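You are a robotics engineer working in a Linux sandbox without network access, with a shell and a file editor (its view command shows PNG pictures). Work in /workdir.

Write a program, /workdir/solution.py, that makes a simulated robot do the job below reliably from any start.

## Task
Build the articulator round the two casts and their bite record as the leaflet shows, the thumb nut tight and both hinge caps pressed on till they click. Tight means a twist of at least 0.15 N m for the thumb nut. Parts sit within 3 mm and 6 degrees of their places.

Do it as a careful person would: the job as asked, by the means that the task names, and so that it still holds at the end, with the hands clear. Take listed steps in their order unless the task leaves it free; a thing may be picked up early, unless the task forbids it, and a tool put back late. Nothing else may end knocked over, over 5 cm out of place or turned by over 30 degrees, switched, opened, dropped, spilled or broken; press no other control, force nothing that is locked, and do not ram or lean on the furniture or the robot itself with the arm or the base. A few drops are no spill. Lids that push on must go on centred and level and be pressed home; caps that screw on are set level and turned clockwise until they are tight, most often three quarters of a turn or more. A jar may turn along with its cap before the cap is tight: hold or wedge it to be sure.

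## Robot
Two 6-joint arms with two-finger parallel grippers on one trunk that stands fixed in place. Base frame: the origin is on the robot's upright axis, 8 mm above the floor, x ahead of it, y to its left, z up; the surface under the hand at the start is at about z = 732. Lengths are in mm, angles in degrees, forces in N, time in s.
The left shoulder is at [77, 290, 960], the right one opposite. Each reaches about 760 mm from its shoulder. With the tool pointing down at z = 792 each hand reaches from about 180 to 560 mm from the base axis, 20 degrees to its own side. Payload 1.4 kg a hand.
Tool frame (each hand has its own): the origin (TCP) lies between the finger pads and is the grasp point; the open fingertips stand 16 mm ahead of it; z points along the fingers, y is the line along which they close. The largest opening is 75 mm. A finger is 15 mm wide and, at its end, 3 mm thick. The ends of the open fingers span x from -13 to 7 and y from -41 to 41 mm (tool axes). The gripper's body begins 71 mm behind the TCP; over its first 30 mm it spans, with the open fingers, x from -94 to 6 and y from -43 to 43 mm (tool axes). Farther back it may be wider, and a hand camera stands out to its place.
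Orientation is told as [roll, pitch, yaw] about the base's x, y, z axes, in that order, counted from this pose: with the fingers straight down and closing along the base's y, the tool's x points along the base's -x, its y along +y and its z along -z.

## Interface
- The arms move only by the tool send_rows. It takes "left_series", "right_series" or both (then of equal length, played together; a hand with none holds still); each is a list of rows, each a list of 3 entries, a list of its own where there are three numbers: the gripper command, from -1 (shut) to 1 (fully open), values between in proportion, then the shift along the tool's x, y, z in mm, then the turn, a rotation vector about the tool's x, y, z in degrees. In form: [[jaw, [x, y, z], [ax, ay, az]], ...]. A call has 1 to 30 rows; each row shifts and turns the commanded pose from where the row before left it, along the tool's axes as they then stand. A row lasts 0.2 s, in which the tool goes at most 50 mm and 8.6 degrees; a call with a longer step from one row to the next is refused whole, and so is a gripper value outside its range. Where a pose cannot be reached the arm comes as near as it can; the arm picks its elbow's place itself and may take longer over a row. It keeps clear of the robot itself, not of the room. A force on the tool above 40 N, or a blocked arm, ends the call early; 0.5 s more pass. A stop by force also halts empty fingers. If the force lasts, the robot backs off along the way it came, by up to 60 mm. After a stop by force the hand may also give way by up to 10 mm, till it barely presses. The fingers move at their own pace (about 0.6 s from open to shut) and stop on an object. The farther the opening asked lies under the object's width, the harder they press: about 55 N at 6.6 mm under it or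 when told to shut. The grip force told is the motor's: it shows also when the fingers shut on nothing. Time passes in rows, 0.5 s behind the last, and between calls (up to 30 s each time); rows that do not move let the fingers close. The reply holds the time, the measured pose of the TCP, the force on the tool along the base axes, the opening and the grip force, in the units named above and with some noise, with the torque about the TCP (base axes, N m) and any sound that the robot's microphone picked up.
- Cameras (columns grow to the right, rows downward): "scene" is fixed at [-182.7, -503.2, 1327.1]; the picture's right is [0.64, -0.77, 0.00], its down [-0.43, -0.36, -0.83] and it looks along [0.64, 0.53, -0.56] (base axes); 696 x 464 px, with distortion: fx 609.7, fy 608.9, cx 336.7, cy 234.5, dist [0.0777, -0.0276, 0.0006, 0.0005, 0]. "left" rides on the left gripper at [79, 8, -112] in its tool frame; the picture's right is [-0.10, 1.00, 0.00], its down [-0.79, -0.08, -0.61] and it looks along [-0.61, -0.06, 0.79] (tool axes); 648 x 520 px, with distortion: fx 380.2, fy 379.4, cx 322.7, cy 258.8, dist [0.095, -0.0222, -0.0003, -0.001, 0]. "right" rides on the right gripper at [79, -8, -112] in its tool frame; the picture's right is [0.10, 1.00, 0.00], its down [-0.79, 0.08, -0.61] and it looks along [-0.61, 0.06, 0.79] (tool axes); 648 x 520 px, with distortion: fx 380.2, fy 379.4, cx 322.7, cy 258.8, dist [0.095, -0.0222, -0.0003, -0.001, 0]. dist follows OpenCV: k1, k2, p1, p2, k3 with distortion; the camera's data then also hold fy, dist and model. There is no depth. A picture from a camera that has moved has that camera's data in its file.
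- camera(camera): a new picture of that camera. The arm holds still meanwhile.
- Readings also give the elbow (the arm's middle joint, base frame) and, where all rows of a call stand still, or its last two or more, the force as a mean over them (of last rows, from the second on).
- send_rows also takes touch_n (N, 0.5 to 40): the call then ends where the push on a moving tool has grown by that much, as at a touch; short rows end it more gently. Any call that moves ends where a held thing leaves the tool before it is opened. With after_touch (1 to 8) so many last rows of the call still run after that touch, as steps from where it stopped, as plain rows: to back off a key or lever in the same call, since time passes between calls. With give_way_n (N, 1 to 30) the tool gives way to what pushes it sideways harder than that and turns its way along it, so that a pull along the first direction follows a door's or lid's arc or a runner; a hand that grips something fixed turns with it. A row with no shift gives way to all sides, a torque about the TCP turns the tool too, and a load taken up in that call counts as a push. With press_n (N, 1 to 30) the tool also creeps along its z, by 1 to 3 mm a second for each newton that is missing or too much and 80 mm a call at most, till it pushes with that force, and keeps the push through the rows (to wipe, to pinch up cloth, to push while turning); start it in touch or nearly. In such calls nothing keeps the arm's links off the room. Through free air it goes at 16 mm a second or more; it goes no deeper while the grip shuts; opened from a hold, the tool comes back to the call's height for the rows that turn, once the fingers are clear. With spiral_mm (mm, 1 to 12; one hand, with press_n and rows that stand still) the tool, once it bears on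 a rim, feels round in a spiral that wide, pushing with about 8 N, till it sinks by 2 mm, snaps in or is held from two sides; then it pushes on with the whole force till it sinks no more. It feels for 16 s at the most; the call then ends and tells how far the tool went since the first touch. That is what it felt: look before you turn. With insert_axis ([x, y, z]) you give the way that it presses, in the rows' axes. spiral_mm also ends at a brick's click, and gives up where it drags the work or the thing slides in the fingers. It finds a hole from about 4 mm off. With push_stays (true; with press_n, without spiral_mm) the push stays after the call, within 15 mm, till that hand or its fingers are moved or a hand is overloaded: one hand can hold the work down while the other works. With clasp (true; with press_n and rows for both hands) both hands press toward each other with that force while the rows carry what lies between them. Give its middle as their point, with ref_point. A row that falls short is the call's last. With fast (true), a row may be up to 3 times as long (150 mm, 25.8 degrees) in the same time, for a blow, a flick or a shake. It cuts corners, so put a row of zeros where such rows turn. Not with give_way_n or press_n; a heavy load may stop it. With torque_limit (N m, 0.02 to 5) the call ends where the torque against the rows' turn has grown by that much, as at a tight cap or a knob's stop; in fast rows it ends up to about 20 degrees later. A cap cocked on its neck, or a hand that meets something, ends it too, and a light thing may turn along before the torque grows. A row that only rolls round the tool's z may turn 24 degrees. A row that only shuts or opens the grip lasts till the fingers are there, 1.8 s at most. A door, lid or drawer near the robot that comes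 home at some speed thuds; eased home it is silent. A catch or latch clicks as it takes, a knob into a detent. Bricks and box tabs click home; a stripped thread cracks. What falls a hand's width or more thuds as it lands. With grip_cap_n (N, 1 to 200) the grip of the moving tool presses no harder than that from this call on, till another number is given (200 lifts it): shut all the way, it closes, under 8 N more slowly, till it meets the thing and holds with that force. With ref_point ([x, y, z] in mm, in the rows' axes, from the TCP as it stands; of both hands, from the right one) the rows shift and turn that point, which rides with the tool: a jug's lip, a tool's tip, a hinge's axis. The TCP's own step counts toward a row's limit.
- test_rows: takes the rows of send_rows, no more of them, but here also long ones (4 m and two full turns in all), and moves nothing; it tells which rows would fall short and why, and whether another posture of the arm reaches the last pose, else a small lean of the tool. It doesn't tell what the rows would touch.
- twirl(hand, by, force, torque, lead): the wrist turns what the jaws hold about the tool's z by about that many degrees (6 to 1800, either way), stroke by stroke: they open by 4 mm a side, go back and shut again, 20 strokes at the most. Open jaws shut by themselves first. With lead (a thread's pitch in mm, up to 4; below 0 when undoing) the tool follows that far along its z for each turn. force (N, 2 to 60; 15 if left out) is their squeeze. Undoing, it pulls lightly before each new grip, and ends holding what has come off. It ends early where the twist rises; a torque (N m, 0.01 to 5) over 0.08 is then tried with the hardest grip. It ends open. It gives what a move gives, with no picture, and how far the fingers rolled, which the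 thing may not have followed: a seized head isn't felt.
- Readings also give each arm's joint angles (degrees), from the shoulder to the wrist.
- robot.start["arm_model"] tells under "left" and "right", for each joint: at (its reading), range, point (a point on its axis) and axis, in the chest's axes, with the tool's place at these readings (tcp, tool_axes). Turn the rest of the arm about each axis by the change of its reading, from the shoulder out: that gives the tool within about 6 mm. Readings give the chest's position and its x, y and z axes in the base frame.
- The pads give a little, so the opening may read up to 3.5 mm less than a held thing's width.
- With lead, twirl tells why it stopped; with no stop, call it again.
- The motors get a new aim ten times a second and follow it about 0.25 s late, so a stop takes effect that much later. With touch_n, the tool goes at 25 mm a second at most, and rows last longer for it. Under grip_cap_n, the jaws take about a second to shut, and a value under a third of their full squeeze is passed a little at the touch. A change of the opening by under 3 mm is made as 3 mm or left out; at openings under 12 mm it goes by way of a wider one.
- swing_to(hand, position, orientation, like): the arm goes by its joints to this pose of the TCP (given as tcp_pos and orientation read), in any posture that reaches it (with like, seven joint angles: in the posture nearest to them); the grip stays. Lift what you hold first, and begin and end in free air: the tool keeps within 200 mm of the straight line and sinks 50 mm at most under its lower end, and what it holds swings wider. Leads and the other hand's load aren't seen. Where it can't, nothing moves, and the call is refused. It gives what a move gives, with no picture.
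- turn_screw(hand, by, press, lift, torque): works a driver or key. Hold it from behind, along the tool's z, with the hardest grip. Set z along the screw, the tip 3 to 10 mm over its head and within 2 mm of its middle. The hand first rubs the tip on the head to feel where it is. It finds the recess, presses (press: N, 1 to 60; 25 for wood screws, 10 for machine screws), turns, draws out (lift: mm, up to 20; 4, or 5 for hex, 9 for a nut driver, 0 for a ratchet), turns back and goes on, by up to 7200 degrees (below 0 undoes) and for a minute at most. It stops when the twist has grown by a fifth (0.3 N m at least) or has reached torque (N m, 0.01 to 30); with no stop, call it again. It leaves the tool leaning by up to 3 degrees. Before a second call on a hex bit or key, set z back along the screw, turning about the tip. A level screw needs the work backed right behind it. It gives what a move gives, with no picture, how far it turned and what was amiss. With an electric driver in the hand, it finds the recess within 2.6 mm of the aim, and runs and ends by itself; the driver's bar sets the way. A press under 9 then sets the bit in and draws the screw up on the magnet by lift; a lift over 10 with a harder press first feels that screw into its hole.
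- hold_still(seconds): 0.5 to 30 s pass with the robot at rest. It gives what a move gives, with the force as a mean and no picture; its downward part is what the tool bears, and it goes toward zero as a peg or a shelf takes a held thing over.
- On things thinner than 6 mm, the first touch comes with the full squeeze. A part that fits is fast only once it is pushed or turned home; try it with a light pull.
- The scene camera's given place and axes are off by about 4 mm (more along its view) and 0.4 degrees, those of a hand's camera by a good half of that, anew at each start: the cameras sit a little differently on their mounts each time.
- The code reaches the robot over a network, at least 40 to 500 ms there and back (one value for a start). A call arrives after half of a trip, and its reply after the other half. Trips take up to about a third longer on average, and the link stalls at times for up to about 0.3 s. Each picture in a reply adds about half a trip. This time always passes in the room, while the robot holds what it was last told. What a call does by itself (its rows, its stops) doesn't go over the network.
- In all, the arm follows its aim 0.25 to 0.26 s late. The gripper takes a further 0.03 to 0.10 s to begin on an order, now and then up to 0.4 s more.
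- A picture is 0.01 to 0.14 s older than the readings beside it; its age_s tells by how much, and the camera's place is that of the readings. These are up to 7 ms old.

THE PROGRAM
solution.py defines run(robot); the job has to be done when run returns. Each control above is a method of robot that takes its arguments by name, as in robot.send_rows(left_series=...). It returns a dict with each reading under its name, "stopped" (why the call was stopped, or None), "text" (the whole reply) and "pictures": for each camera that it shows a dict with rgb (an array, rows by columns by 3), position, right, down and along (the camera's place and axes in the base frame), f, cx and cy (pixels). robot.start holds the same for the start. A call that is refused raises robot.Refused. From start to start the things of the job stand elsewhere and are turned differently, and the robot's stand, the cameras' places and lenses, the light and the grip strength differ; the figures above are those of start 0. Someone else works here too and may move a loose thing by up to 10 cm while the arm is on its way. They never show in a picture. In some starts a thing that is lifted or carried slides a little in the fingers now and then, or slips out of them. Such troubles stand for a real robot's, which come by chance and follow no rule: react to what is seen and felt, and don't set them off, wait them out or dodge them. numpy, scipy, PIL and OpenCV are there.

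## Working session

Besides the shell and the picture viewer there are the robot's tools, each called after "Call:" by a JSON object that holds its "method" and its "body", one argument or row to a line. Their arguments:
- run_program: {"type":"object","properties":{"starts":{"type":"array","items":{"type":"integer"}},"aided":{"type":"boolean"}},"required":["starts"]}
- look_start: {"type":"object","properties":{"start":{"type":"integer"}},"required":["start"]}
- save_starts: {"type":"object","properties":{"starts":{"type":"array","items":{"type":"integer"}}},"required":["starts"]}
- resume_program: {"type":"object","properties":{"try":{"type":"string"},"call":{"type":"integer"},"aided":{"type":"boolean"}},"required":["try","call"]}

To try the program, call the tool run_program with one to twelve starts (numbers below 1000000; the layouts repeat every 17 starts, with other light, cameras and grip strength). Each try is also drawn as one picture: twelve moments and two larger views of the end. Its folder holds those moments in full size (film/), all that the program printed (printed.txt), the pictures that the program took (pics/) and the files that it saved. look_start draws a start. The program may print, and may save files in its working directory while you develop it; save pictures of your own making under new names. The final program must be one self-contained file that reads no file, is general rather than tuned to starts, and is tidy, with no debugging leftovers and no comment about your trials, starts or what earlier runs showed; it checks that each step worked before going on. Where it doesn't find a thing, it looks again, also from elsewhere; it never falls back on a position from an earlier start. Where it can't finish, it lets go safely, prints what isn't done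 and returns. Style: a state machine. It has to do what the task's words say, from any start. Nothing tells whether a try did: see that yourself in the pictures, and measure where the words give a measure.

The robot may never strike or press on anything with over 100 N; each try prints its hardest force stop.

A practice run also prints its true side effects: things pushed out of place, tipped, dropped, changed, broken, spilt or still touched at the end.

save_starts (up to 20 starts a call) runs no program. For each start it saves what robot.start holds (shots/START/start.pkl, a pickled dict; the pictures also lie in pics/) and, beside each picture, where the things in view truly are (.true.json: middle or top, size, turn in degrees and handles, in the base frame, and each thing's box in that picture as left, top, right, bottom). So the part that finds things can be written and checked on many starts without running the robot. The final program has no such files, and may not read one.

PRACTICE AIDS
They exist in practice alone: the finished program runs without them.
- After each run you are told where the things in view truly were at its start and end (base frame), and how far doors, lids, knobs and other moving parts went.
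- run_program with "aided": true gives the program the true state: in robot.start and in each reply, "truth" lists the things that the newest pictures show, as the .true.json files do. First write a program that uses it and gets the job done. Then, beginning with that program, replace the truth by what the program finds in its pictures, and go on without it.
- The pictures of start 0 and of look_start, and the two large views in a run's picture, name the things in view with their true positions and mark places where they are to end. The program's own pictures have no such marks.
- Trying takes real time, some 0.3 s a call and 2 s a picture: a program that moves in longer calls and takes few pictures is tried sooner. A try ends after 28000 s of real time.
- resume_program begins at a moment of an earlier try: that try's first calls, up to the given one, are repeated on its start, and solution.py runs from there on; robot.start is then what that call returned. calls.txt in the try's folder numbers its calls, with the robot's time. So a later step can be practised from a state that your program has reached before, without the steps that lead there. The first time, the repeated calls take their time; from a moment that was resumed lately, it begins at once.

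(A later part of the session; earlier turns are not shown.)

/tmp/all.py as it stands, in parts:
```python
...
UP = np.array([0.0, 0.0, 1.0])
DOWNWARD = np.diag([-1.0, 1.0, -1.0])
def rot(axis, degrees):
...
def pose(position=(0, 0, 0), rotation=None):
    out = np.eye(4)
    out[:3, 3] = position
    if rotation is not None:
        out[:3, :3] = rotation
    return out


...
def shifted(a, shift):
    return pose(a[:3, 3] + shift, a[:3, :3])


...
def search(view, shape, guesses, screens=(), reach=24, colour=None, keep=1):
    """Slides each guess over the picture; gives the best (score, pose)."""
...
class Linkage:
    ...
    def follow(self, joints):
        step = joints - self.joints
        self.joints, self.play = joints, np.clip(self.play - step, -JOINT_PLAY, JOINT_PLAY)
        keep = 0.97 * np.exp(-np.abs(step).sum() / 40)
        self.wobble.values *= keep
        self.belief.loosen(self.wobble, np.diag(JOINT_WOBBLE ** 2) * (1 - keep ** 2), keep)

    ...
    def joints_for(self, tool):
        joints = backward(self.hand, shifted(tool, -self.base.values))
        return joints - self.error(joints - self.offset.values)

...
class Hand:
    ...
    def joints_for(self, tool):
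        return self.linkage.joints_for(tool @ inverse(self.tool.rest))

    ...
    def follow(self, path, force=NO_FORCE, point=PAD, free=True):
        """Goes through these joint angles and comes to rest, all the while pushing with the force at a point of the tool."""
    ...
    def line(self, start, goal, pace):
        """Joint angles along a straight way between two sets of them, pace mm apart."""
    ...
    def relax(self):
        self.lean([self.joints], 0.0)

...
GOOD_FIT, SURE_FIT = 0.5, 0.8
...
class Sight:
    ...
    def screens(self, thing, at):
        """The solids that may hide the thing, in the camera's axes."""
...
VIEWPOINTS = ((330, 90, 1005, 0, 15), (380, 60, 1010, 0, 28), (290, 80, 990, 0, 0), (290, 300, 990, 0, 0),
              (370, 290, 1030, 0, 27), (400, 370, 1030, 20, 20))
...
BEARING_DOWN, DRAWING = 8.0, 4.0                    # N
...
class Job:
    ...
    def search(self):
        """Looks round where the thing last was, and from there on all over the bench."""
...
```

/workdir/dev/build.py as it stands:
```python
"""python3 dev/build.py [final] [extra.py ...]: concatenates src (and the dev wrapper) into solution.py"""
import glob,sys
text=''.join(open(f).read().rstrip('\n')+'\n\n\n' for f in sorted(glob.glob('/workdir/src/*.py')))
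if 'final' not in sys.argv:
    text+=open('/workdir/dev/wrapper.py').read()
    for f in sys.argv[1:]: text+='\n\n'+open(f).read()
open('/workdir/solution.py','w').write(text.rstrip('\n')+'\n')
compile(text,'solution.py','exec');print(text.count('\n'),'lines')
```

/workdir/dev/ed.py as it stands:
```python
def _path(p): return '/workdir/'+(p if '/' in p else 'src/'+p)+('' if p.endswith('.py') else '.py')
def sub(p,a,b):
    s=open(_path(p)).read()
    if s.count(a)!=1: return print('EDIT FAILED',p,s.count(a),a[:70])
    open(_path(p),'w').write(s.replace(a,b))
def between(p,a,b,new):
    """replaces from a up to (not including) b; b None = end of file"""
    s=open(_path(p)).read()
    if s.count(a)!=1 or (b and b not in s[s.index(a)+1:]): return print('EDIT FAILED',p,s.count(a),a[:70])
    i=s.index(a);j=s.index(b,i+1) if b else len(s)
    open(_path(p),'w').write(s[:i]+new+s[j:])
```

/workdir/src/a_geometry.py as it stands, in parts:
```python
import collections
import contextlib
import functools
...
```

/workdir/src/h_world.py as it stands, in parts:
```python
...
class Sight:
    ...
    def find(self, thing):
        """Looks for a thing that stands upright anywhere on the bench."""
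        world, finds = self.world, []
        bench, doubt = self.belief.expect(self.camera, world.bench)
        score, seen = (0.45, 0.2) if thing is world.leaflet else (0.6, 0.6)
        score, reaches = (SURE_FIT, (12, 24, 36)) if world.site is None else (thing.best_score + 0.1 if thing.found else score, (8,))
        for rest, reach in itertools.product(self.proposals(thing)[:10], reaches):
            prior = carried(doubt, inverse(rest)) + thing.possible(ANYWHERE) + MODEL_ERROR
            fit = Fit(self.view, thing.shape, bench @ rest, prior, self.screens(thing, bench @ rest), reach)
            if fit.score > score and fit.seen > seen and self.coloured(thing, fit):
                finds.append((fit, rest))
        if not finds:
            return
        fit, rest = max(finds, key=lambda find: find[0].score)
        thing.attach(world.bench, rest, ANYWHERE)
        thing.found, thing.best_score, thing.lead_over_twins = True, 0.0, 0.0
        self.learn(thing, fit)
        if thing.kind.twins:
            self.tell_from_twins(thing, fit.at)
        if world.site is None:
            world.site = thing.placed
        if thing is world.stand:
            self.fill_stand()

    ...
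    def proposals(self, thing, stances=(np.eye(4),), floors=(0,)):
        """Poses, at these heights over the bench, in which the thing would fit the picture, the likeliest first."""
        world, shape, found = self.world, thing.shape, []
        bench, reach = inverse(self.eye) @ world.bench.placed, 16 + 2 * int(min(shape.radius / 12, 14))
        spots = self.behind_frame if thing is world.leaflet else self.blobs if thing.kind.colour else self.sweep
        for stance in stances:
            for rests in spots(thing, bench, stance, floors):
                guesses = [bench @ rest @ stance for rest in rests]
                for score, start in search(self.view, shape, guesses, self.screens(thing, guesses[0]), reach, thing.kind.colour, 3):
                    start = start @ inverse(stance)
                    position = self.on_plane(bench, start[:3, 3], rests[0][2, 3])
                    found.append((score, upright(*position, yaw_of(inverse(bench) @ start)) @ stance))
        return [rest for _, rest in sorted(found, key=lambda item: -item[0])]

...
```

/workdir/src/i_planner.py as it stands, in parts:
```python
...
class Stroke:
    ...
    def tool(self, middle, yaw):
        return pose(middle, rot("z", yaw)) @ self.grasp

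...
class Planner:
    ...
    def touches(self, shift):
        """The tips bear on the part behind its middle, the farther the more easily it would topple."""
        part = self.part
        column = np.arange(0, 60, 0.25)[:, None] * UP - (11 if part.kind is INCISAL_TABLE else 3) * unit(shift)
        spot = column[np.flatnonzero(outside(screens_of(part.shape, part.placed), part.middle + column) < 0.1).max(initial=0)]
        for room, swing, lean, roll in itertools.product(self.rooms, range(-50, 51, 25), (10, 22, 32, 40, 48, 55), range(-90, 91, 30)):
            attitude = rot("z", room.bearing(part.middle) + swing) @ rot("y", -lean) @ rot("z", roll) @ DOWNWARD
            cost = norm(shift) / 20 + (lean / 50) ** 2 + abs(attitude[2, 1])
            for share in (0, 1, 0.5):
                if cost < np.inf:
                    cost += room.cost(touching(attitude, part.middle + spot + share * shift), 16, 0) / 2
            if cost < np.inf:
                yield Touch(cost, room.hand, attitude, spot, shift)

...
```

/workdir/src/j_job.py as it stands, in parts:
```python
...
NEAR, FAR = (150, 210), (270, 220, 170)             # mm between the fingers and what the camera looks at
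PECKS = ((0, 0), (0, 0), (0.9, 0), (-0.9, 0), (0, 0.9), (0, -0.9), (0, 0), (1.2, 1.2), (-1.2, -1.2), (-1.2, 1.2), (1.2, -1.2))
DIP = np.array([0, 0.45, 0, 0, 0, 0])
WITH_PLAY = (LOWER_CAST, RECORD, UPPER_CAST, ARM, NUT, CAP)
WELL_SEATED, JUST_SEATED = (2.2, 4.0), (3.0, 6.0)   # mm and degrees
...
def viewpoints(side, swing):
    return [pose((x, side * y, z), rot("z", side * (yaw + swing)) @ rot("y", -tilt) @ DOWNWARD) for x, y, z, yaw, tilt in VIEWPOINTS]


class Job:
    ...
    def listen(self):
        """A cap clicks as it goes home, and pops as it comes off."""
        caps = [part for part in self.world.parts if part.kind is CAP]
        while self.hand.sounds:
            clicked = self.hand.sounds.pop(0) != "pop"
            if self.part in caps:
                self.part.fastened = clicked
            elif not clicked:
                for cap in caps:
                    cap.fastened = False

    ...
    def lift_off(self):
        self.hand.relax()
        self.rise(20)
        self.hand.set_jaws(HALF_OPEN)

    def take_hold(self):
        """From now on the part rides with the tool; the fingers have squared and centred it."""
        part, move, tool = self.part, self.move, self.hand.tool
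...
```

```bash
cd /workdir && cat > /tmp/e.py <<'E'
from ed import *
sub('a_geometry','import collections\n','''"""Builds the articulator in the leaflet's order, with the thumb nut tight and both hinge caps clicked on.

The edges of each part's shape are fitted to the pictures of the hands' cameras. One filter joins these fits into
the poses of all things and the errors of both arms, and a planner picks the hand, the grasp and the way from them.
The state machine is the class Job at the end of the file:

    prepare > survey > choose > ... > inspect > finish
    each part:  choose > look_ahead > plan > approach > grip > lift > carry > bring > insert > true_up > release > verify
    thumb nut:  choose > reach_nut > grip_nut > straighten_cast > tighten > open_nut > grip_nut ... > centre_arm
    hinge caps: choose > press > check_cap
    no grasp:   plan > make_room > draw
    setbacks:   recover > carry or turn_back while the part is held, else look_again > choose > search
"""

import collections
''')
sub('h_world','''        score, seen = (0.45, 0.2) if thing is world.leaflet else (0.6, 0.6)
        score, reaches = (SURE_FIT, (12, 24, 36)) if world.site is None else (thing.best_score + 0.1 if thing.found else score, (8,))
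''','''        score, seen = (0.45, 0.2) if thing is world.leaflet else (0.6, 0.6)
        score = thing.best_score + 0.1 if thing.found else score
        score, reaches = (SURE_FIT, (12, 24, 36)) if world.site is None else (score, (8,))
''')
sub('h_world','''                for score, start in search(self.view, shape, guesses, self.screens(thing, guesses[0]), reach, thing.kind.colour, 3):
''','''                screens = self.screens(thing, guesses[0])
                for score, start in search(self.view, shape, guesses, screens, reach, thing.kind.colour, 3):
''')
sub('i_planner','''        for room, swing, lean, roll in itertools.product(self.rooms, range(-50, 51, 25), (10, 22, 32, 40, 48, 55), range(-90, 91, 30)):
''','''        swings, leans, rolls = range(-50, 51, 25), (10, 22, 32, 40, 48, 55), range(-90, 91, 30)
        for room, swing, lean, roll in itertools.product(self.rooms, swings, leans, rolls):
''')
sub('j_job','''PECKS = ((0, 0), (0, 0), (0.9, 0), (-0.9, 0), (0, 0.9), (0, -0.9), (0, 0), (1.2, 1.2), (-1.2, -1.2), (-1.2, 1.2), (1.2, -1.2))
''','''PECKS = ((0, 0), (0, 0), (0.9, 0), (-0.9, 0), (0, 0.9), (0, -0.9),
         (0, 0), (1.2, 1.2), (-1.2, -1.2), (-1.2, 1.2), (1.2, -1.2))
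''')
sub('j_job','''    return [pose((x, side * y, z), rot("z", side * (yaw + swing)) @ rot("y", -tilt) @ DOWNWARD) for x, y, z, yaw, tilt in VIEWPOINTS]
''','''    return [pose((x, side * y, z), rot("z", side * (yaw + swing)) @ rot("y", -tilt) @ DOWNWARD)
            for x, y, z, yaw, tilt in VIEWPOINTS]
''')
E
dev/py /tmp/e.py; awk 'length($0)>130 {print FILENAME": "FNR": "$0}' src/*.py
```

```text
src/j_job.py: 350:         hand.follow(hand.line(hand.joints, hand.joints_for(shifted(hand.tool.placed, self.touch.shift)), 4), -DRAWING * UP, tip, False)
```

```bash
cd /workdir && cat > /tmp/e.py <<'E'
from ed import *
sub('j_job','''        hand.follow(hand.line(hand.joints, hand.joints_for(shifted(hand.tool.placed, self.touch.shift)), 4), -DRAWING * UP, tip, False)
''','''        goal = hand.joints_for(shifted(hand.tool.placed, self.touch.shift))
        hand.follow(hand.line(hand.joints, goal, 4), -DRAWING * UP, tip, free=False)
''')
sub('j_job','''            if self.part in caps:
                self.part.fastened = clicked
''','''            if self.part in caps:
                self.part.fastened = clicked
                print(f"the {self.part.name} has {'clicked' if clicked else 'come off'}")
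''')
sub('j_job','''        hand.relax()
        return self.centre_arm if nut.fastened else self.open_nut
''','''        hand.relax()
        if not nut.fastened:
            return self.open_nut
        print(f"the {nut.name} stands against a twist of {twist:.2f} N m")
        return self.centre_arm
''')
E
dev/py /tmp/e.py; python3 dev/build.py final; cp -r src bak/src_k; python3 -c "print([(n,n%17) for n in range(2000,2024)])"
```

```text
2692 lines
[(2000, 11), (2001, 12), (2002, 13), (2003, 14), (2004, 15), (2005, 16), (2006, 0), (2007, 1), (2008, 2), (2009, 3), (2010, 4), (2011, 5), (2012, 6), (2013, 7), (2014, 8), (2015, 9), (2016, 10), (2017, 11), (2018, 12), (2019, 13), (2020, 14), (2021, 15), (2022, 16), (2023, 0)]
```

Call:
{"method": "run_program", "body": {
  "starts": [2000,2001,2002,2003,2004,2005,2006,2007,2008,2009]
}}

```text
start 2000: the program ran to its end; ended at 1599 s after 859 calls; force stops 0; side effects: none; picture: runs/048_start2000/film.png
truly, at the start (base frame, mm): incisal table middle [305.0, 273.0, 744.0], turned -4.0 degrees; mounting plate middle [374.0, 326.0, 743.0], turned -68.0 degrees; yellow lower cast middle [396.0, 421.0, 752.0], turned -178.0 degrees; bite record middle [452.0, 331.0, 738.0], turned -90.0 degrees; green upper cast middle [479.0, 506.0, 763.0], turned 119.0 degrees; fork post middle [503.0, -68.0, 800.0], turned -91.0 degrees; fork post middle [502.0, -168.0, 800.0], turned -91.0 degrees; articulator arm middle [339.0, -226.0, 739.0], turned -95.0 degrees; incisal pin middle [503.0, -120.0, 795.0], turned -91.0 degrees; hinge cap middle [339.0, -41.0, 740.0], turned -51.0 degrees; thumb nut middle [509.0, 43.0, 740.0], turned -118.0 degrees; disinfectant spray bottle middle [532.0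, -478.0, 1015.0], turned -91.0 degrees; articulator frame middle [419.0, 173.0, 747.0], turned -91.0 degrees; post stand middle [503.0, -118.0, 748.0], turned -91.0 degrees; articulator leaflet middle [662.0, 175.0, 865.0], turned -89.0 degrees
truly, at the end (base frame, mm): incisal table middle [357.0, 174.0, 754.0], turned -17.0 degrees; mounting plate middle [428.0, 174.0, 753.0], turned -92.0 degrees; yellow lower cast middle [427.0, 174.0, 775.0], turned -92.0 degrees; bite record middle [424.0, 173.0, 797.0], turned -92.0 degrees; green upper cast middle [427.0, 173.0, 828.0], turned -90.0 degrees; fork post middle [486.0, 227.0, 798.0], turned -91.0 degrees; fork post middle [484.0, 117.0, 798.0], turned -91.0 degrees; articulator arm middle [418.0, 173.0, 841.0], turned -92.0 degrees; incisal pin middle [357.0, 175.0, 815.0], turned -49.0 degrees; hinge cap middle [484.0, 117.0, 855.0], turned -14.0 degrees; hinge cap middle [486.0, 227.0, 855.0], turned -163.0 degrees; thumb nut middle [427.0, 173.0, 854.0], turned -32.0 degrees; disinfectant spray bottle trigger middle [533.0, -447.0, 1083.0], turned to -0.0 degrees (shut 0.0, open 20.0); disinfectant spray bottle middle [532.0, -478.0, 1015.0], turned -91.0 degrees; articulator frame middle [419.0, 173.0, 747.0], turned -91.0 degrees; model tongue middle [417.0, 669.0, 754.0], turned -91.0 degrees
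truly, parts that move: disinfectant spray bottle trigger turns from 0 (shut) to 20 (open) degrees: -0 at the start, -0 to -0 on the way, -0 at the end
the thumb nut stands against a twist of 0.53 N m
the left cap has clicked
the right cap has clicked

start 2001: the program ran to its end; ended at 1638 s after 841 calls; force stops 0; side effects: none; picture: runs/048_start2001/film.png
truly, at the start (base frame, mm): incisal table middle [402.0, 303.0, 744.0], turned -173.0 degrees; mounting plate middle [459.0, 401.0, 743.0], turned 118.0 degrees; yellow lower cast middle [504.0, 500.0, 753.0], turned -90.0 degrees; bite record middle [351.0, 475.0, 738.0], turned -178.0 degrees; green upper cast middle [466.0, 275.0, 763.0], turned -2.0 degrees; fork post middle [576.0, -132.0, 800.0], turned -95.0 degrees; fork post middle [566.0, -232.0, 800.0], turned -95.0 degrees; articulator arm middle [422.0, -55.0, 739.0], turned -99.0 degrees; incisal pin middle [571.0, -184.0, 795.0], turned -95.0 degrees; hinge cap middle [360.0, -295.0, 740.0], turned -71.0 degrees; hinge cap middle [291.0, 32.0, 740.0], turned 130.0 degrees; thumb nut middle [294.0, -93.0, 740.0], turned 138.0 degrees; disinfectant spray bottle middle [527.0, -507.0, 1015.0], turned -93.0 degrees; disinfectant spray bottle trigger middle [529.0, -476.0, 1083.0], turned to -0.0 degrees (shut 0.0, open 20.0); articulator frame middle [443.0, 150.0, 747.0], turned -93.0 degrees; articulator leaflet middle [663.0, 205.0, 866.0], turned -97.0 degrees
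truly, at the end (base frame, mm): incisal table middle [381.0, 153.0, 754.0], turned 176.0 degrees; mounting plate middle [452.0, 149.0, 753.0], turned 85.0 degrees; yellow lower cast middle [452.0, 149.0, 776.0], turned -96.0 degrees; bite record middle [449.0, 149.0, 797.0], turned -94.0 degrees; green upper cast middle [452.0, 149.0, 829.0], turned -94.0 degrees; fork post middle [512.0, 200.0, 798.0], turned -94.0 degrees; fork post middle [506.0, 90.0, 798.0], turned -93.0 degrees; articulator arm middle [442.0, 149.0, 841.0], turned -94.0 degrees; incisal pin middle [381.0, 152.0, 815.0], turned -53.0 degrees; hinge cap middle [506.0, 90.0, 856.0], turned -29.0 degrees; hinge cap middle [512.0, 200.0, 856.0], turned 178.0 degrees; thumb nut middle [452.0, 149.0, 854.0], turned 142.0 degrees; disinfectant spray bottle trigger middle [529.0, -476.0, 1083.0], turned to -0.0 degrees (shut 0.0, open 20.0); disinfectant spray bottle middle [527.0, -507.0, 1015.0], turned -93.0 degrees; model tongue middle [464.0, 644.0, 754.0], turned -93.0 degrees; articulator frame middle [443.0, 150.0, 747.0], turned -93.0 degrees
truly, parts that move: disinfectant spray bottle trigger turns from 0 (shut) to 20 (open) degrees: -0 at the start, -0 to -0 on the way, -0 at the end
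bring, lower cast: stopped: stopped in row 6 (left hand): the held thing left the tool; the commanded pose is now the measured one
the thumb nut stands against a twist of 0.61 N m
the left cap has clicked
the right cap has clicked

start 2002: the program ran to its end; ended at 1726 s after 892 calls; force stops 0; side effects: none; picture: runs/048_start2002/film.png
truly, at the start (base frame, mm): incisal table middle [339.0, 265.0, 756.0], turned -87.0 degrees; mounting plate middle [442.0, 340.0, 755.0], turned -111.0 degrees; yellow lower cast middle [337.0, 421.0, 765.0], turned -55.0 degrees; bite record middle [569.0, 382.0, 750.0], turned 108.0 degrees; green upper cast middle [561.0, 232.0, 775.0], turned -88.0 degrees; fork post middle [561.0, -168.0, 812.0], turned -81.0 degrees; fork post middle [576.0, -267.0, 812.0], turned -81.0 degrees; articulator arm middle [406.0, -96.0, 751.0], turned -75.0 degrees; incisal pin middle [570.0, -220.0, 807.0], turned -81.0 degrees; hinge cap middle [570.0, -93.0, 752.0], turned 155.0 degrees; hinge cap middle [570.0, 40.0, 752.0], turned 159.0 degrees; thumb nut middle [452.0, 213.0, 752.0], turned 98.0 degrees; articulator frame middle [455.0, 97.0, 759.0], turned -90.0 degrees; disinfectant spray bottle middle [578.0, -553.0, 1027.0], turned -90.0 degrees; disinfectant spray bottle trigger middle [578.0, -522.0, 1095.0], turned to -0.0 degrees (shut 0.0, open 20.0); post stand middle [569.0, -218.0, 760.0], turned -81.0 degrees
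truly, at the end (base frame, mm): incisal table middle [392.0, 96.0, 766.0], turned -118.0 degrees; mounting plate middle [464.0, 97.0, 765.0], turned -91.0 degrees; yellow lower cast middle [464.0, 97.0, 788.0], turned -92.0 degrees; bite record middle [461.0, 96.0, 809.0], turned -91.0 degrees; green upper cast middle [463.0, 97.0, 841.0], turned -90.0 degrees; fork post middle [520.0, 152.0, 810.0], turned -90.0 degrees; fork post middle [521.0, 42.0, 810.0], turned -90.0 degrees; articulator arm middle [453.0, 96.0, 853.0], turned -89.0 degrees; incisal pin middle [392.0, 95.0, 827.0], turned -37.0 degrees; hinge cap middle [521.0, 42.0, 868.0], turned 170.0 degrees; hinge cap middle [520.0, 152.0, 868.0], turned 142.0 degrees; thumb nut middle [464.0, 97.0, 866.0], turned 94.0 degrees; disinfectant spray bottle trigger middle [578.0, -522.0, 1095.0], turned to -0.0 degrees (shut 0.0, open 20.0); disinfectant spray bottle middle [578.0, -553.0, 1027.0], turned -90.0 degrees; model tongue middle [445.0, 592.0, 766.0], turned -90.0 degrees; model molar middle [367.0, 684.0, 774.0], turned -90.0 degrees
truly, parts that move: disinfectant spray bottle trigger turns from 0 (shut) to 20 (open) degrees: -0 at the start, -0 to -0 on the way, -0 at the end
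the thumb nut stands against a twist of 0.67 N m
the left cap has clicked
the right cap has clicked

start 2003: the program ran to its end; ended at 1452 s after 779 calls; force stops 0; side effects: none; picture: runs/048_start2003/film.png
truly, at the start (base frame, mm): incisal table middle [567.0, 344.0, 756.0], turned 81.0 degrees; mounting plate middle [508.0, 254.0, 755.0], turned -168.0 degrees; yellow lower cast middle [414.0, 311.0, 765.0], turned -122.0 degrees; bite record middle [388.0, 195.0, 751.0], turned -23.0 degrees; green upper cast middle [487.0, 171.0, 776.0], turned 6.0 degrees; fork post middle [511.0, -242.0, 812.0], turned -92.0 degrees; fork post middle [508.0, -342.0, 812.0], turned -92.0 degrees; articulator arm middle [397.0, -130.0, 751.0], turned -90.0 degrees; incisal pin middle [510.0, -294.0, 808.0], turned -92.0 degrees; hinge cap middle [371.0, -310.0, 753.0], turned 39.0 degrees; hinge cap middle [591.0, -266.0, 753.0], turned -42.0 degrees; thumb nut middle [514.0, -165.0, 752.0], turned -153.0 degrees; model tongue middle [409.0, 537.0, 767.0], turned -91.0 degrees; model molar middle [333.0, 630.0, 775.0], turned -91.0 degrees; model incisor middle [385.0, 629.0, 777.0], turned -91.0 degrees; model canine middle [437.0, 628.0, 779.0], turned -91.0 degrees
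truly, at the end (base frame, mm): incisal table middle [346.0, 42.0, 766.0], turned 30.0 degrees; mounting plate middle [418.0, 42.0, 765.0], turned -92.0 degrees; yellow lower cast middle [418.0, 42.0, 788.0], turned -94.0 degrees; bite record middle [415.0, 41.0, 809.0], turned -93.0 degrees; green upper cast middle [417.0, 41.0, 841.0], turned -90.0 degrees; fork post middle [476.0, 95.0, 810.0], turned -91.0 degrees; fork post middle [474.0, -15.0, 810.0], turned -91.0 degrees; articulator arm middle [407.0, 41.0, 853.0], turned -91.0 degrees; incisal pin middle [346.0, 42.0, 828.0], turned -3.0 degrees; hinge cap middle [474.0, -15.0, 868.0], turned 101.0 degrees; hinge cap middle [476.0, 95.0, 868.0], turned -95.0 degrees; thumb nut middle [418.0, 41.0, 866.0], turned -148.0 degrees; disinfectant spray bottle trigger middle [519.0, -580.0, 1096.0], turned to -0.0 degrees (shut 0.0, open 20.0); model tongue middle [409.0, 537.0, 767.0], turned -91.0 degrees; disinfectant spray bottle middle [519.0, -611.0, 1028.0], turned -91.0 degrees; post stand middle [509.0, -292.0, 760.0], turned -91.0 degrees
truly, parts that move: disinfectant spray bottle trigger turns from 0 (shut) to 20 (open) degrees: -0 at the start, -0 to -0 on the way, -0 at the end
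the thumb nut stands against a twist of 0.47 N m
the left cap has clicked
the right cap has clicked

start 2004: the program ran to its end; ended at 1573 s after 831 calls; force stops 0; side effects: none; picture: runs/048_start2004/film.png
truly, at the start (base frame, mm): incisal table middle [307.0, 358.0, 756.0], turned 162.0 degrees; mounting plate middle [321.0, 190.0, 755.0], turned 25.0 degrees; yellow lower cast middle [388.0, 330.0, 764.0], turned -93.0 degrees; bite record middle [348.0, 443.0, 750.0], turned 26.0 degrees; green upper cast middle [551.0, 383.0, 775.0], turned 150.0 degrees; fork post middle [589.0, -146.0, 812.0], turned -104.0 degrees; fork post middle [564.0, -243.0, 812.0], turned -104.0 degrees; articulator arm middle [401.0, -73.0, 751.0], turned -94.0 degrees; incisal pin middle [577.0, -197.0, 807.0], turned -104.0 degrees; hinge cap middle [304.0, -211.0, 752.0], turned -109.0 degrees; hinge cap middle [429.0, -193.0, 752.0], turned 12.0 degrees; thumb nut middle [560.0, 267.0, 752.0], turned 14.0 degrees; disinfectant spray bottle middle [538.0, -525.0, 1027.0], turned -94.0 degrees; disinfectant spray bottle trigger middle [540.0, -494.0, 1095.0], turned to -0.0 degrees (shut 0.0, open 20.0); articulator frame middle [459.0, 132.0, 759.0], turned -94.0 degrees; post stand middle [577.0, -195.0, 760.0], turned -104.0 degrees
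truly, at the end (base frame, mm): incisal table middle [397.0, 136.0, 766.0], turned 123.0 degrees; mounting plate middle [468.0, 132.0, 765.0], turned 86.0 degrees; yellow lower cast middle [468.0, 132.0, 787.0], turned -95.0 degrees; bite record middle [465.0, 131.0, 809.0], turned -92.0 degrees; green upper cast middle [468.0, 131.0, 840.0], turned -92.0 degrees; fork post middle [528.0, 183.0, 810.0], turned -93.0 degrees; fork post middle [522.0, 73.0, 810.0], turned -94.0 degrees; articulator arm middle [459.0, 133.0, 853.0], turned -94.0 degrees; incisal pin middle [398.0, 136.0, 827.0], turned -67.0 degrees; hinge cap middle [522.0, 73.0, 867.0], turned -70.0 degrees; hinge cap middle [529.0, 183.0, 867.0], turned 46.0 degrees; thumb nut middle [468.0, 131.0, 866.0], turned -136.0 degrees; disinfectant spray bottle trigger middle [540.0, -494.0, 1095.0], turned to -0.0 degrees (shut 0.0, open 20.0); disinfectant spray bottle middle [538.0, -525.0, 1027.0], turned -94.0 degrees; model tongue middle [483.0, 627.0, 766.0], turned -94.0 degrees; post stand middle [575.0, -195.0, 760.0], turned -105.0 degrees
truly, parts that move: disinfectant spray bottle trigger turns from 0 (shut) to 20 (open) degrees: -0 at the start, -0 to -0 on the way, -0 at the end
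the thumb nut stands against a twist of 0.70 N m
the left cap has clicked
the right cap has clicked

start 2005: the program ran to its end; ended at 2109 s after 1080 calls; force stops 0; side effects: none; picture: runs/048_start2005/film.png
truly, at the start (base frame, mm): incisal table middle [518.0, 441.0, 754.0], turned 60.0 degrees; mounting plate middle [532.0, 302.0, 753.0], turned -3.0 degrees; yellow lower cast middle [427.0, 285.0, 762.0], turned 174.0 degrees; bite record middle [410.0, 387.0, 748.0], turned 90.0 degrees; green upper cast middle [616.0, 298.0, 773.0], turned -84.0 degrees; fork post middle [649.0, -94.0, 810.0], turned -81.0 degrees; fork post middle [665.0, -192.0, 810.0], turned -81.0 degrees; articulator arm middle [505.0, -83.0, 749.0], turned -76.0 degrees; incisal pin middle [658.0, -145.0, 805.0], turned -81.0 degrees; hinge cap middle [753.0, -143.0, 750.0], turned -141.0 degrees; hinge cap middle [509.0, -224.0, 750.0], turned 77.0 degrees; thumb nut middle [610.0, -340.0, 750.0], turned 16.0 degrees; articulator frame middle [535.0, 101.0, 757.0], turned -86.0 degrees; disinfectant spray bottle middle [705.0, -538.0, 1025.0], turned -86.0 degrees
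truly, at the end (base frame, mm): incisal table middle [474.0, 97.0, 764.0], turned 27.0 degrees; mounting plate middle [544.0, 102.0, 763.0], turned -87.0 degrees; yellow lower cast middle [543.0, 102.0, 785.0], turned -87.0 degrees; bite record middle [541.0, 102.0, 807.0], turned -86.0 degrees; green upper cast middle [543.0, 103.0, 838.0], turned -86.0 degrees; fork post middle [597.0, 161.0, 808.0], turned -85.0 degrees; fork post middle [605.0, 52.0, 808.0], turned -86.0 degrees; articulator arm middle [534.0, 101.0, 851.0], turned -86.0 degrees; incisal pin middle [474.0, 97.0, 825.0], turned -64.0 degrees; hinge cap middle [605.0, 52.0, 865.0], turned -103.0 degrees; hinge cap middle [597.0, 161.0, 865.0], turned 159.0 degrees; thumb nut middle [543.0, 103.0, 864.0], turned 117.0 degrees; model tongue middle [490.0, 595.0, 764.0], turned -86.0 degrees; model molar middle [406.0, 680.0, 772.0], turned -86.0 degrees; model incisor middle [458.0, 684.0, 775.0], turned -86.0 degrees; disinfectant spray bottle trigger middle [702.0, -507.0, 1093.0], turned to -0.0 degrees (shut 0.0, open 20.0)
truly, parts that move: disinfectant spray bottle trigger turns from 0 (shut) to 20 (open) degrees: -0 at the start, -0 to -0 on the way, -0 at the end
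approach, incisal table: it is no longer there
the thumb nut stands against a twist of 0.49 N m
the left cap has clicked
grip, right cap: the fingers do not get round it
the right cap has clicked

start 2006: the program ran to its end; ended at 1602 s after 852 calls; force stops 0; side effects: none; picture: runs/048_start2006/film.png
truly, at the start (base frame, mm): incisal table middle [336.0, 327.0, 759.0], turned -77.0 degrees; mounting plate middle [498.0, 230.0, 758.0], turned -176.0 degrees; yellow lower cast middle [255.0, 137.0, 768.0], turned 17.0 degrees; bite record middle [508.0, 323.0, 754.0], turned 77.0 degrees; green upper cast middle [317.0, 241.0, 779.0], turned -35.0 degrees; fork post middle [555.0, -164.0, 815.0], turned -102.0 degrees; fork post middle [534.0, -262.0, 815.0], turned -102.0 degrees; articulator arm middle [400.0, -92.0, 754.0], turned -83.0 degrees; incisal pin middle [545.0, -215.0, 811.0], turned -102.0 degrees; hinge cap middle [350.0, -237.0, 756.0], turned 122.0 degrees; hinge cap middle [283.0, -275.0, 756.0], turned 169.0 degrees; thumb nut middle [278.0, -18.0, 755.0], turned 134.0 degrees; disinfectant spray bottle middle [527.0, -555.0, 1031.0], turned -90.0 degrees; disinfectant spray bottle trigger middle [526.0, -525.0, 1099.0], turned to -0.0 degrees (shut 0.0, open 20.0); articulator frame middle [402.0, 94.0, 762.0], turned -90.0 degrees; post stand middle [545.0, -213.0, 763.0], turned -102.0 degrees
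truly, at the end (base frame, mm): incisal table middle [340.0, 94.0, 769.0], turned -109.0 degrees; mounting plate middle [411.0, 94.0, 768.0], turned -91.0 degrees; yellow lower cast middle [411.0, 95.0, 791.0], turned -92.0 degrees; bite record middle [407.0, 93.0, 812.0], turned -91.0 degrees; green upper cast middle [410.0, 94.0, 844.0], turned -91.0 degrees; fork post middle [468.0, 149.0, 813.0], turned -90.0 degrees; fork post middle [468.0, 39.0, 813.0], turned -90.0 degrees; articulator arm middle [400.0, 95.0, 856.0], turned -90.0 degrees; incisal pin middle [339.0, 94.0, 831.0], turned -27.0 degrees; hinge cap middle [468.0, 149.0, 871.0], turned 157.0 degrees; hinge cap middle [468.0, 39.0, 871.0], turned -147.0 degrees; thumb nut middle [410.0, 94.0, 869.0], turned 147.0 degrees; disinfectant spray bottle trigger middle [526.0, -525.0, 1099.0], turned to -0.0 degrees (shut 0.0, open 20.0); disinfectant spray bottle middle [527.0, -555.0, 1031.0], turned -90.0 degrees; model tongue middle [392.0, 590.0, 770.0], turned -90.0 degrees; post stand middle [543.0, -213.0, 763.0], turned -102.0 degrees
truly, parts that move: disinfectant spray bottle trigger turns from 0 (shut) to 20 (open) degrees: -0 at the start, -0 to -0 on the way, -0 at the end
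the thumb nut stands against a twist of 0.49 N m
the left cap has clicked
the right cap has clicked

start 2007: the program ran to its end; ended at 1917 s after 901 calls; force stops 0; side effects: none; picture: runs/048_start2007/film.png
truly, at the start (base frame, mm): incisal table middle [300.0, -17.0, 760.0], turned -88.0 degrees; mounting plate middle [465.0, 201.0, 759.0], turned -85.0 degrees; yellow lower cast middle [465.0, 368.0, 769.0], turned -159.0 degrees; bite record middle [553.0, 265.0, 755.0], turned -99.0 degrees; green upper cast middle [390.0, 241.0, 780.0], turned 94.0 degrees; fork post middle [568.0, -138.0, 816.0], turned -101.0 degrees; fork post middle [548.0, -236.0, 816.0], turned -101.0 degrees; articulator arm middle [428.0, -171.0, 756.0], turned 179.0 degrees; incisal pin middle [558.0, -189.0, 812.0], turned -101.0 degrees; hinge cap middle [302.0, -140.0, 757.0], turned -120.0 degrees; hinge cap middle [473.0, -391.0, 757.0], turned 164.0 degrees; thumb nut middle [369.0, -351.0, 756.0], turned 25.0 degrees; articulator frame middle [462.0, 57.0, 763.0], turned -90.0 degrees; post stand middle [558.0, -187.0, 764.0], turned -101.0 degrees; articulator leaflet middle [711.0, 57.0, 882.0], turned -90.0 degrees
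truly, at the end (base frame, mm): incisal table middle [400.0, 56.0, 770.0], turned -73.0 degrees; mounting plate middle [471.0, 57.0, 769.0], turned -91.0 degrees; yellow lower cast middle [471.0, 57.0, 792.0], turned -92.0 degrees; bite record middle [468.0, 56.0, 813.0], turned -90.0 degrees; green upper cast middle [471.0, 57.0, 845.0], turned -90.0 degrees; fork post middle [528.0, 112.0, 814.0], turned -90.0 degrees; fork post middle [528.0, 2.0, 814.0], turned -90.0 degrees; articulator arm middle [461.0, 56.0, 857.0], turned -90.0 degrees; incisal pin middle [400.0, 55.0, 832.0], turned -29.0 degrees; hinge cap middle [528.0, 112.0, 872.0], turned -76.0 degrees; hinge cap middle [528.0, 2.0, 872.0], turned -117.0 degrees; thumb nut middle [471.0, 57.0, 870.0], turned 56.0 degrees; model tongue middle [453.0, 552.0, 771.0], turned -90.0 degrees; disinfectant spray bottle trigger middle [585.0, -562.0, 1100.0], turned to -0.0 degrees (shut 0.0, open 20.0); disinfectant spray bottle middle [585.0, -593.0, 1032.0], turned -90.0 degrees; model molar middle [375.0, 644.0, 779.0], turned -90.0 degrees
truly, parts that move: disinfectant spray bottle trigger turns from 0 (shut) to 20 (open) degrees: -0 at the start, -0 to -0 on the way, -0 at the end
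the thumb nut stands against a twist of 0.51 N m
the left cap has clicked
the right cap has clicked

start 2008: the program ran to its end; ended at 1788 s after 916 calls; force stops 0; side effects: none; picture: runs/048_start2008/film.png
truly, at the start (base frame, mm): incisal table middle [363.0, 120.0, 749.0], turned 28.0 degrees; mounting plate middle [459.0, 166.0, 748.0], turned -92.0 degrees; yellow lower cast middle [439.0, 263.0, 758.0], turned 55.0 degrees; bite record middle [325.0, 293.0, 743.0], turned 116.0 degrees; green upper cast middle [549.0, 162.0, 768.0], turned -101.0 degrees; fork post middle [563.0, -285.0, 805.0], turned -94.0 degrees; fork post middle [556.0, -385.0, 805.0], turned -94.0 degrees; articulator arm middle [405.0, -202.0, 744.0], turned -97.0 degrees; incisal pin middle [560.0, -337.0, 800.0], turned -94.0 degrees; hinge cap middle [470.0, -313.0, 745.0], turned 94.0 degrees; hinge cap middle [481.0, -450.0, 745.0], turned -65.0 degrees; thumb nut middle [308.0, -66.0, 745.0], turned 131.0 degrees; articulator frame middle [447.0, -7.0, 752.0], turned -94.0 degrees; post stand middle [560.0, -335.0, 753.0], turned -94.0 degrees; articulator leaflet middle [698.0, -22.0, 871.0], turned -95.0 degrees
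truly, at the end (base frame, mm): incisal table middle [385.0, -2.0, 759.0], turned 5.0 degrees; mounting plate middle [456.0, -7.0, 758.0], turned -95.0 degrees; yellow lower cast middle [455.0, -7.0, 781.0], turned -96.0 degrees; bite record middle [453.0, -7.0, 802.0], turned -96.0 degrees; green upper cast middle [455.0, -7.0, 834.0], turned -95.0 degrees; fork post middle [517.0, 44.0, 803.0], turned -94.0 degrees; fork post middle [509.0, -66.0, 803.0], turned -94.0 degrees; articulator arm middle [445.0, -6.0, 846.0], turned -94.0 degrees; incisal pin middle [384.0, -2.0, 820.0], turned -10.0 degrees; hinge cap middle [517.0, 44.0, 861.0], turned 132.0 degrees; hinge cap middle [509.0, -66.0, 861.0], turned -14.0 degrees; thumb nut middle [455.0, -7.0, 859.0], turned 126.0 degrees; model tongue middle [475.0, 488.0, 759.0], turned -94.0 degrees; disinfectant spray bottle trigger middle [524.0, -633.0, 1088.0], turned to -0.0 degrees (shut 0.0, open 20.0); model incisor middle [456.0, 581.0, 770.0], turned -94.0 degrees; disinfectant spray bottle middle [522.0, -664.0, 1020.0], turned -94.0 degrees
truly, parts that move: disinfectant spray bottle trigger turns from 0 (shut) to 20 (open) degrees: -0 at the start, -0 to -0 on the way, -0 at the end
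verify, bite record: it does not sit right
bring, upper cast: stopped: stopped in row 6 (left hand): the held thing left the tool; the commanded pose is now the measured one
the thumb nut stands against a twist of 0.50 N m
the left cap has clicked
the right cap has clicked

start 2009: the program ran to its end; ended at 2218 s after 969 calls; force stops 0; side effects: none; picture: runs/048_start2009/film.png
truly, at the start (base frame, mm): incisal table middle [423.0, 180.0, 757.0], turned -90.0 degrees; mounting plate middle [619.0, 318.0, 756.0], turned 123.0 degrees; yellow lower cast middle [513.0, 386.0, 766.0], turned -58.0 degrees; bite record middle [477.0, 270.0, 752.0], turned 47.0 degrees; green upper cast middle [566.0, 172.0, 776.0], turned -118.0 degrees; fork post middle [554.0, -94.0, 813.0], turned -97.0 degrees; fork post middle [541.0, -193.0, 813.0], turned -97.0 degrees; articulator arm middle [450.0, -306.0, 752.0], turned 92.0 degrees; incisal pin middle [548.0, -146.0, 808.0], turned -97.0 degrees; hinge cap middle [436.0, -87.0, 754.0], turned -163.0 degrees; hinge cap middle [383.0, -184.0, 754.0], turned 162.0 degrees; thumb nut middle [370.0, -73.0, 753.0], turned 155.0 degrees; disinfectant spray bottle middle [575.0, -615.0, 1029.0], turned -97.0 degrees; articulator frame middle [529.0, 44.0, 760.0], turned -97.0 degrees; post stand middle [547.0, -144.0, 761.0], turned -97.0 degrees
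truly, at the end (base frame, mm): incisal table middle [468.0, 51.0, 767.0], turned -104.0 degrees; mounting plate middle [539.0, 43.0, 766.0], turned 83.0 degrees; yellow lower cast middle [538.0, 43.0, 789.0], turned -98.0 degrees; bite record middle [536.0, 42.0, 810.0], turned -94.0 degrees; green upper cast middle [539.0, 43.0, 842.0], turned -95.0 degrees; fork post middle [602.0, 91.0, 811.0], turned -97.0 degrees; fork post middle [589.0, -18.0, 811.0], turned -97.0 degrees; articulator arm middle [529.0, 44.0, 854.0], turned -97.0 degrees; incisal pin middle [469.0, 51.0, 828.0], turned -66.0 degrees; hinge cap middle [602.0, 91.0, 869.0], turned -124.0 degrees; hinge cap middle [589.0, -18.0, 869.0], turned -167.0 degrees; thumb nut middle [539.0, 43.0, 867.0], turned 171.0 degrees; disinfectant spray bottle middle [575.0, -615.0, 1029.0], turned -97.0 degrees; model tongue middle [579.0, 537.0, 767.0], turned -97.0 degrees; model molar middle [512.0, 637.0, 776.0], turned -97.0 degrees; model incisor middle [564.0, 631.0, 778.0], turned -97.0 degrees
truly, parts that move: disinfectant spray bottle trigger turns from 0 (shut) to 20 (open) degrees: -0 at the start, -0 to -0 on the way, -0 at the end
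approach, lower cast: it is no longer there
the thumb nut stands against a twist of 0.43 N m
the left cap has clicked
the right cap has clicked
```

```bash
cd /workdir && ls && ls runs | tail -15 && wc solution.py && md5sum solution.py
```

```text
bak
dev
ex5
pics
runs
shots
solution.py
src
start0
046_start59
046_start61
046_start62
046_start64
047_start61
048_start2000
048_start2001
048_start2002
048_start2003
048_start2004
048_start2005
048_start2006
048_start2007
048_start2008
048_start2009
  2690  15101 131809 solution.py
e5fcb708d6cd84a48b7dc85a49e2f5ac  solution.py
```

```bash
cd /workdir && ls runs/048_start2008 && ls runs/048_start2008/film
```

```text
calls.txt
film
film.png
pics
printed.txt
solution.py
00_0s.png
01_56s.png
02_111s.png
03_179s.png
04_282s.png
05_441s.png
06_615s.png
07_801s.png
08_987s.png
09_1216s.png
10_1498s.png
11_1788s.png
```

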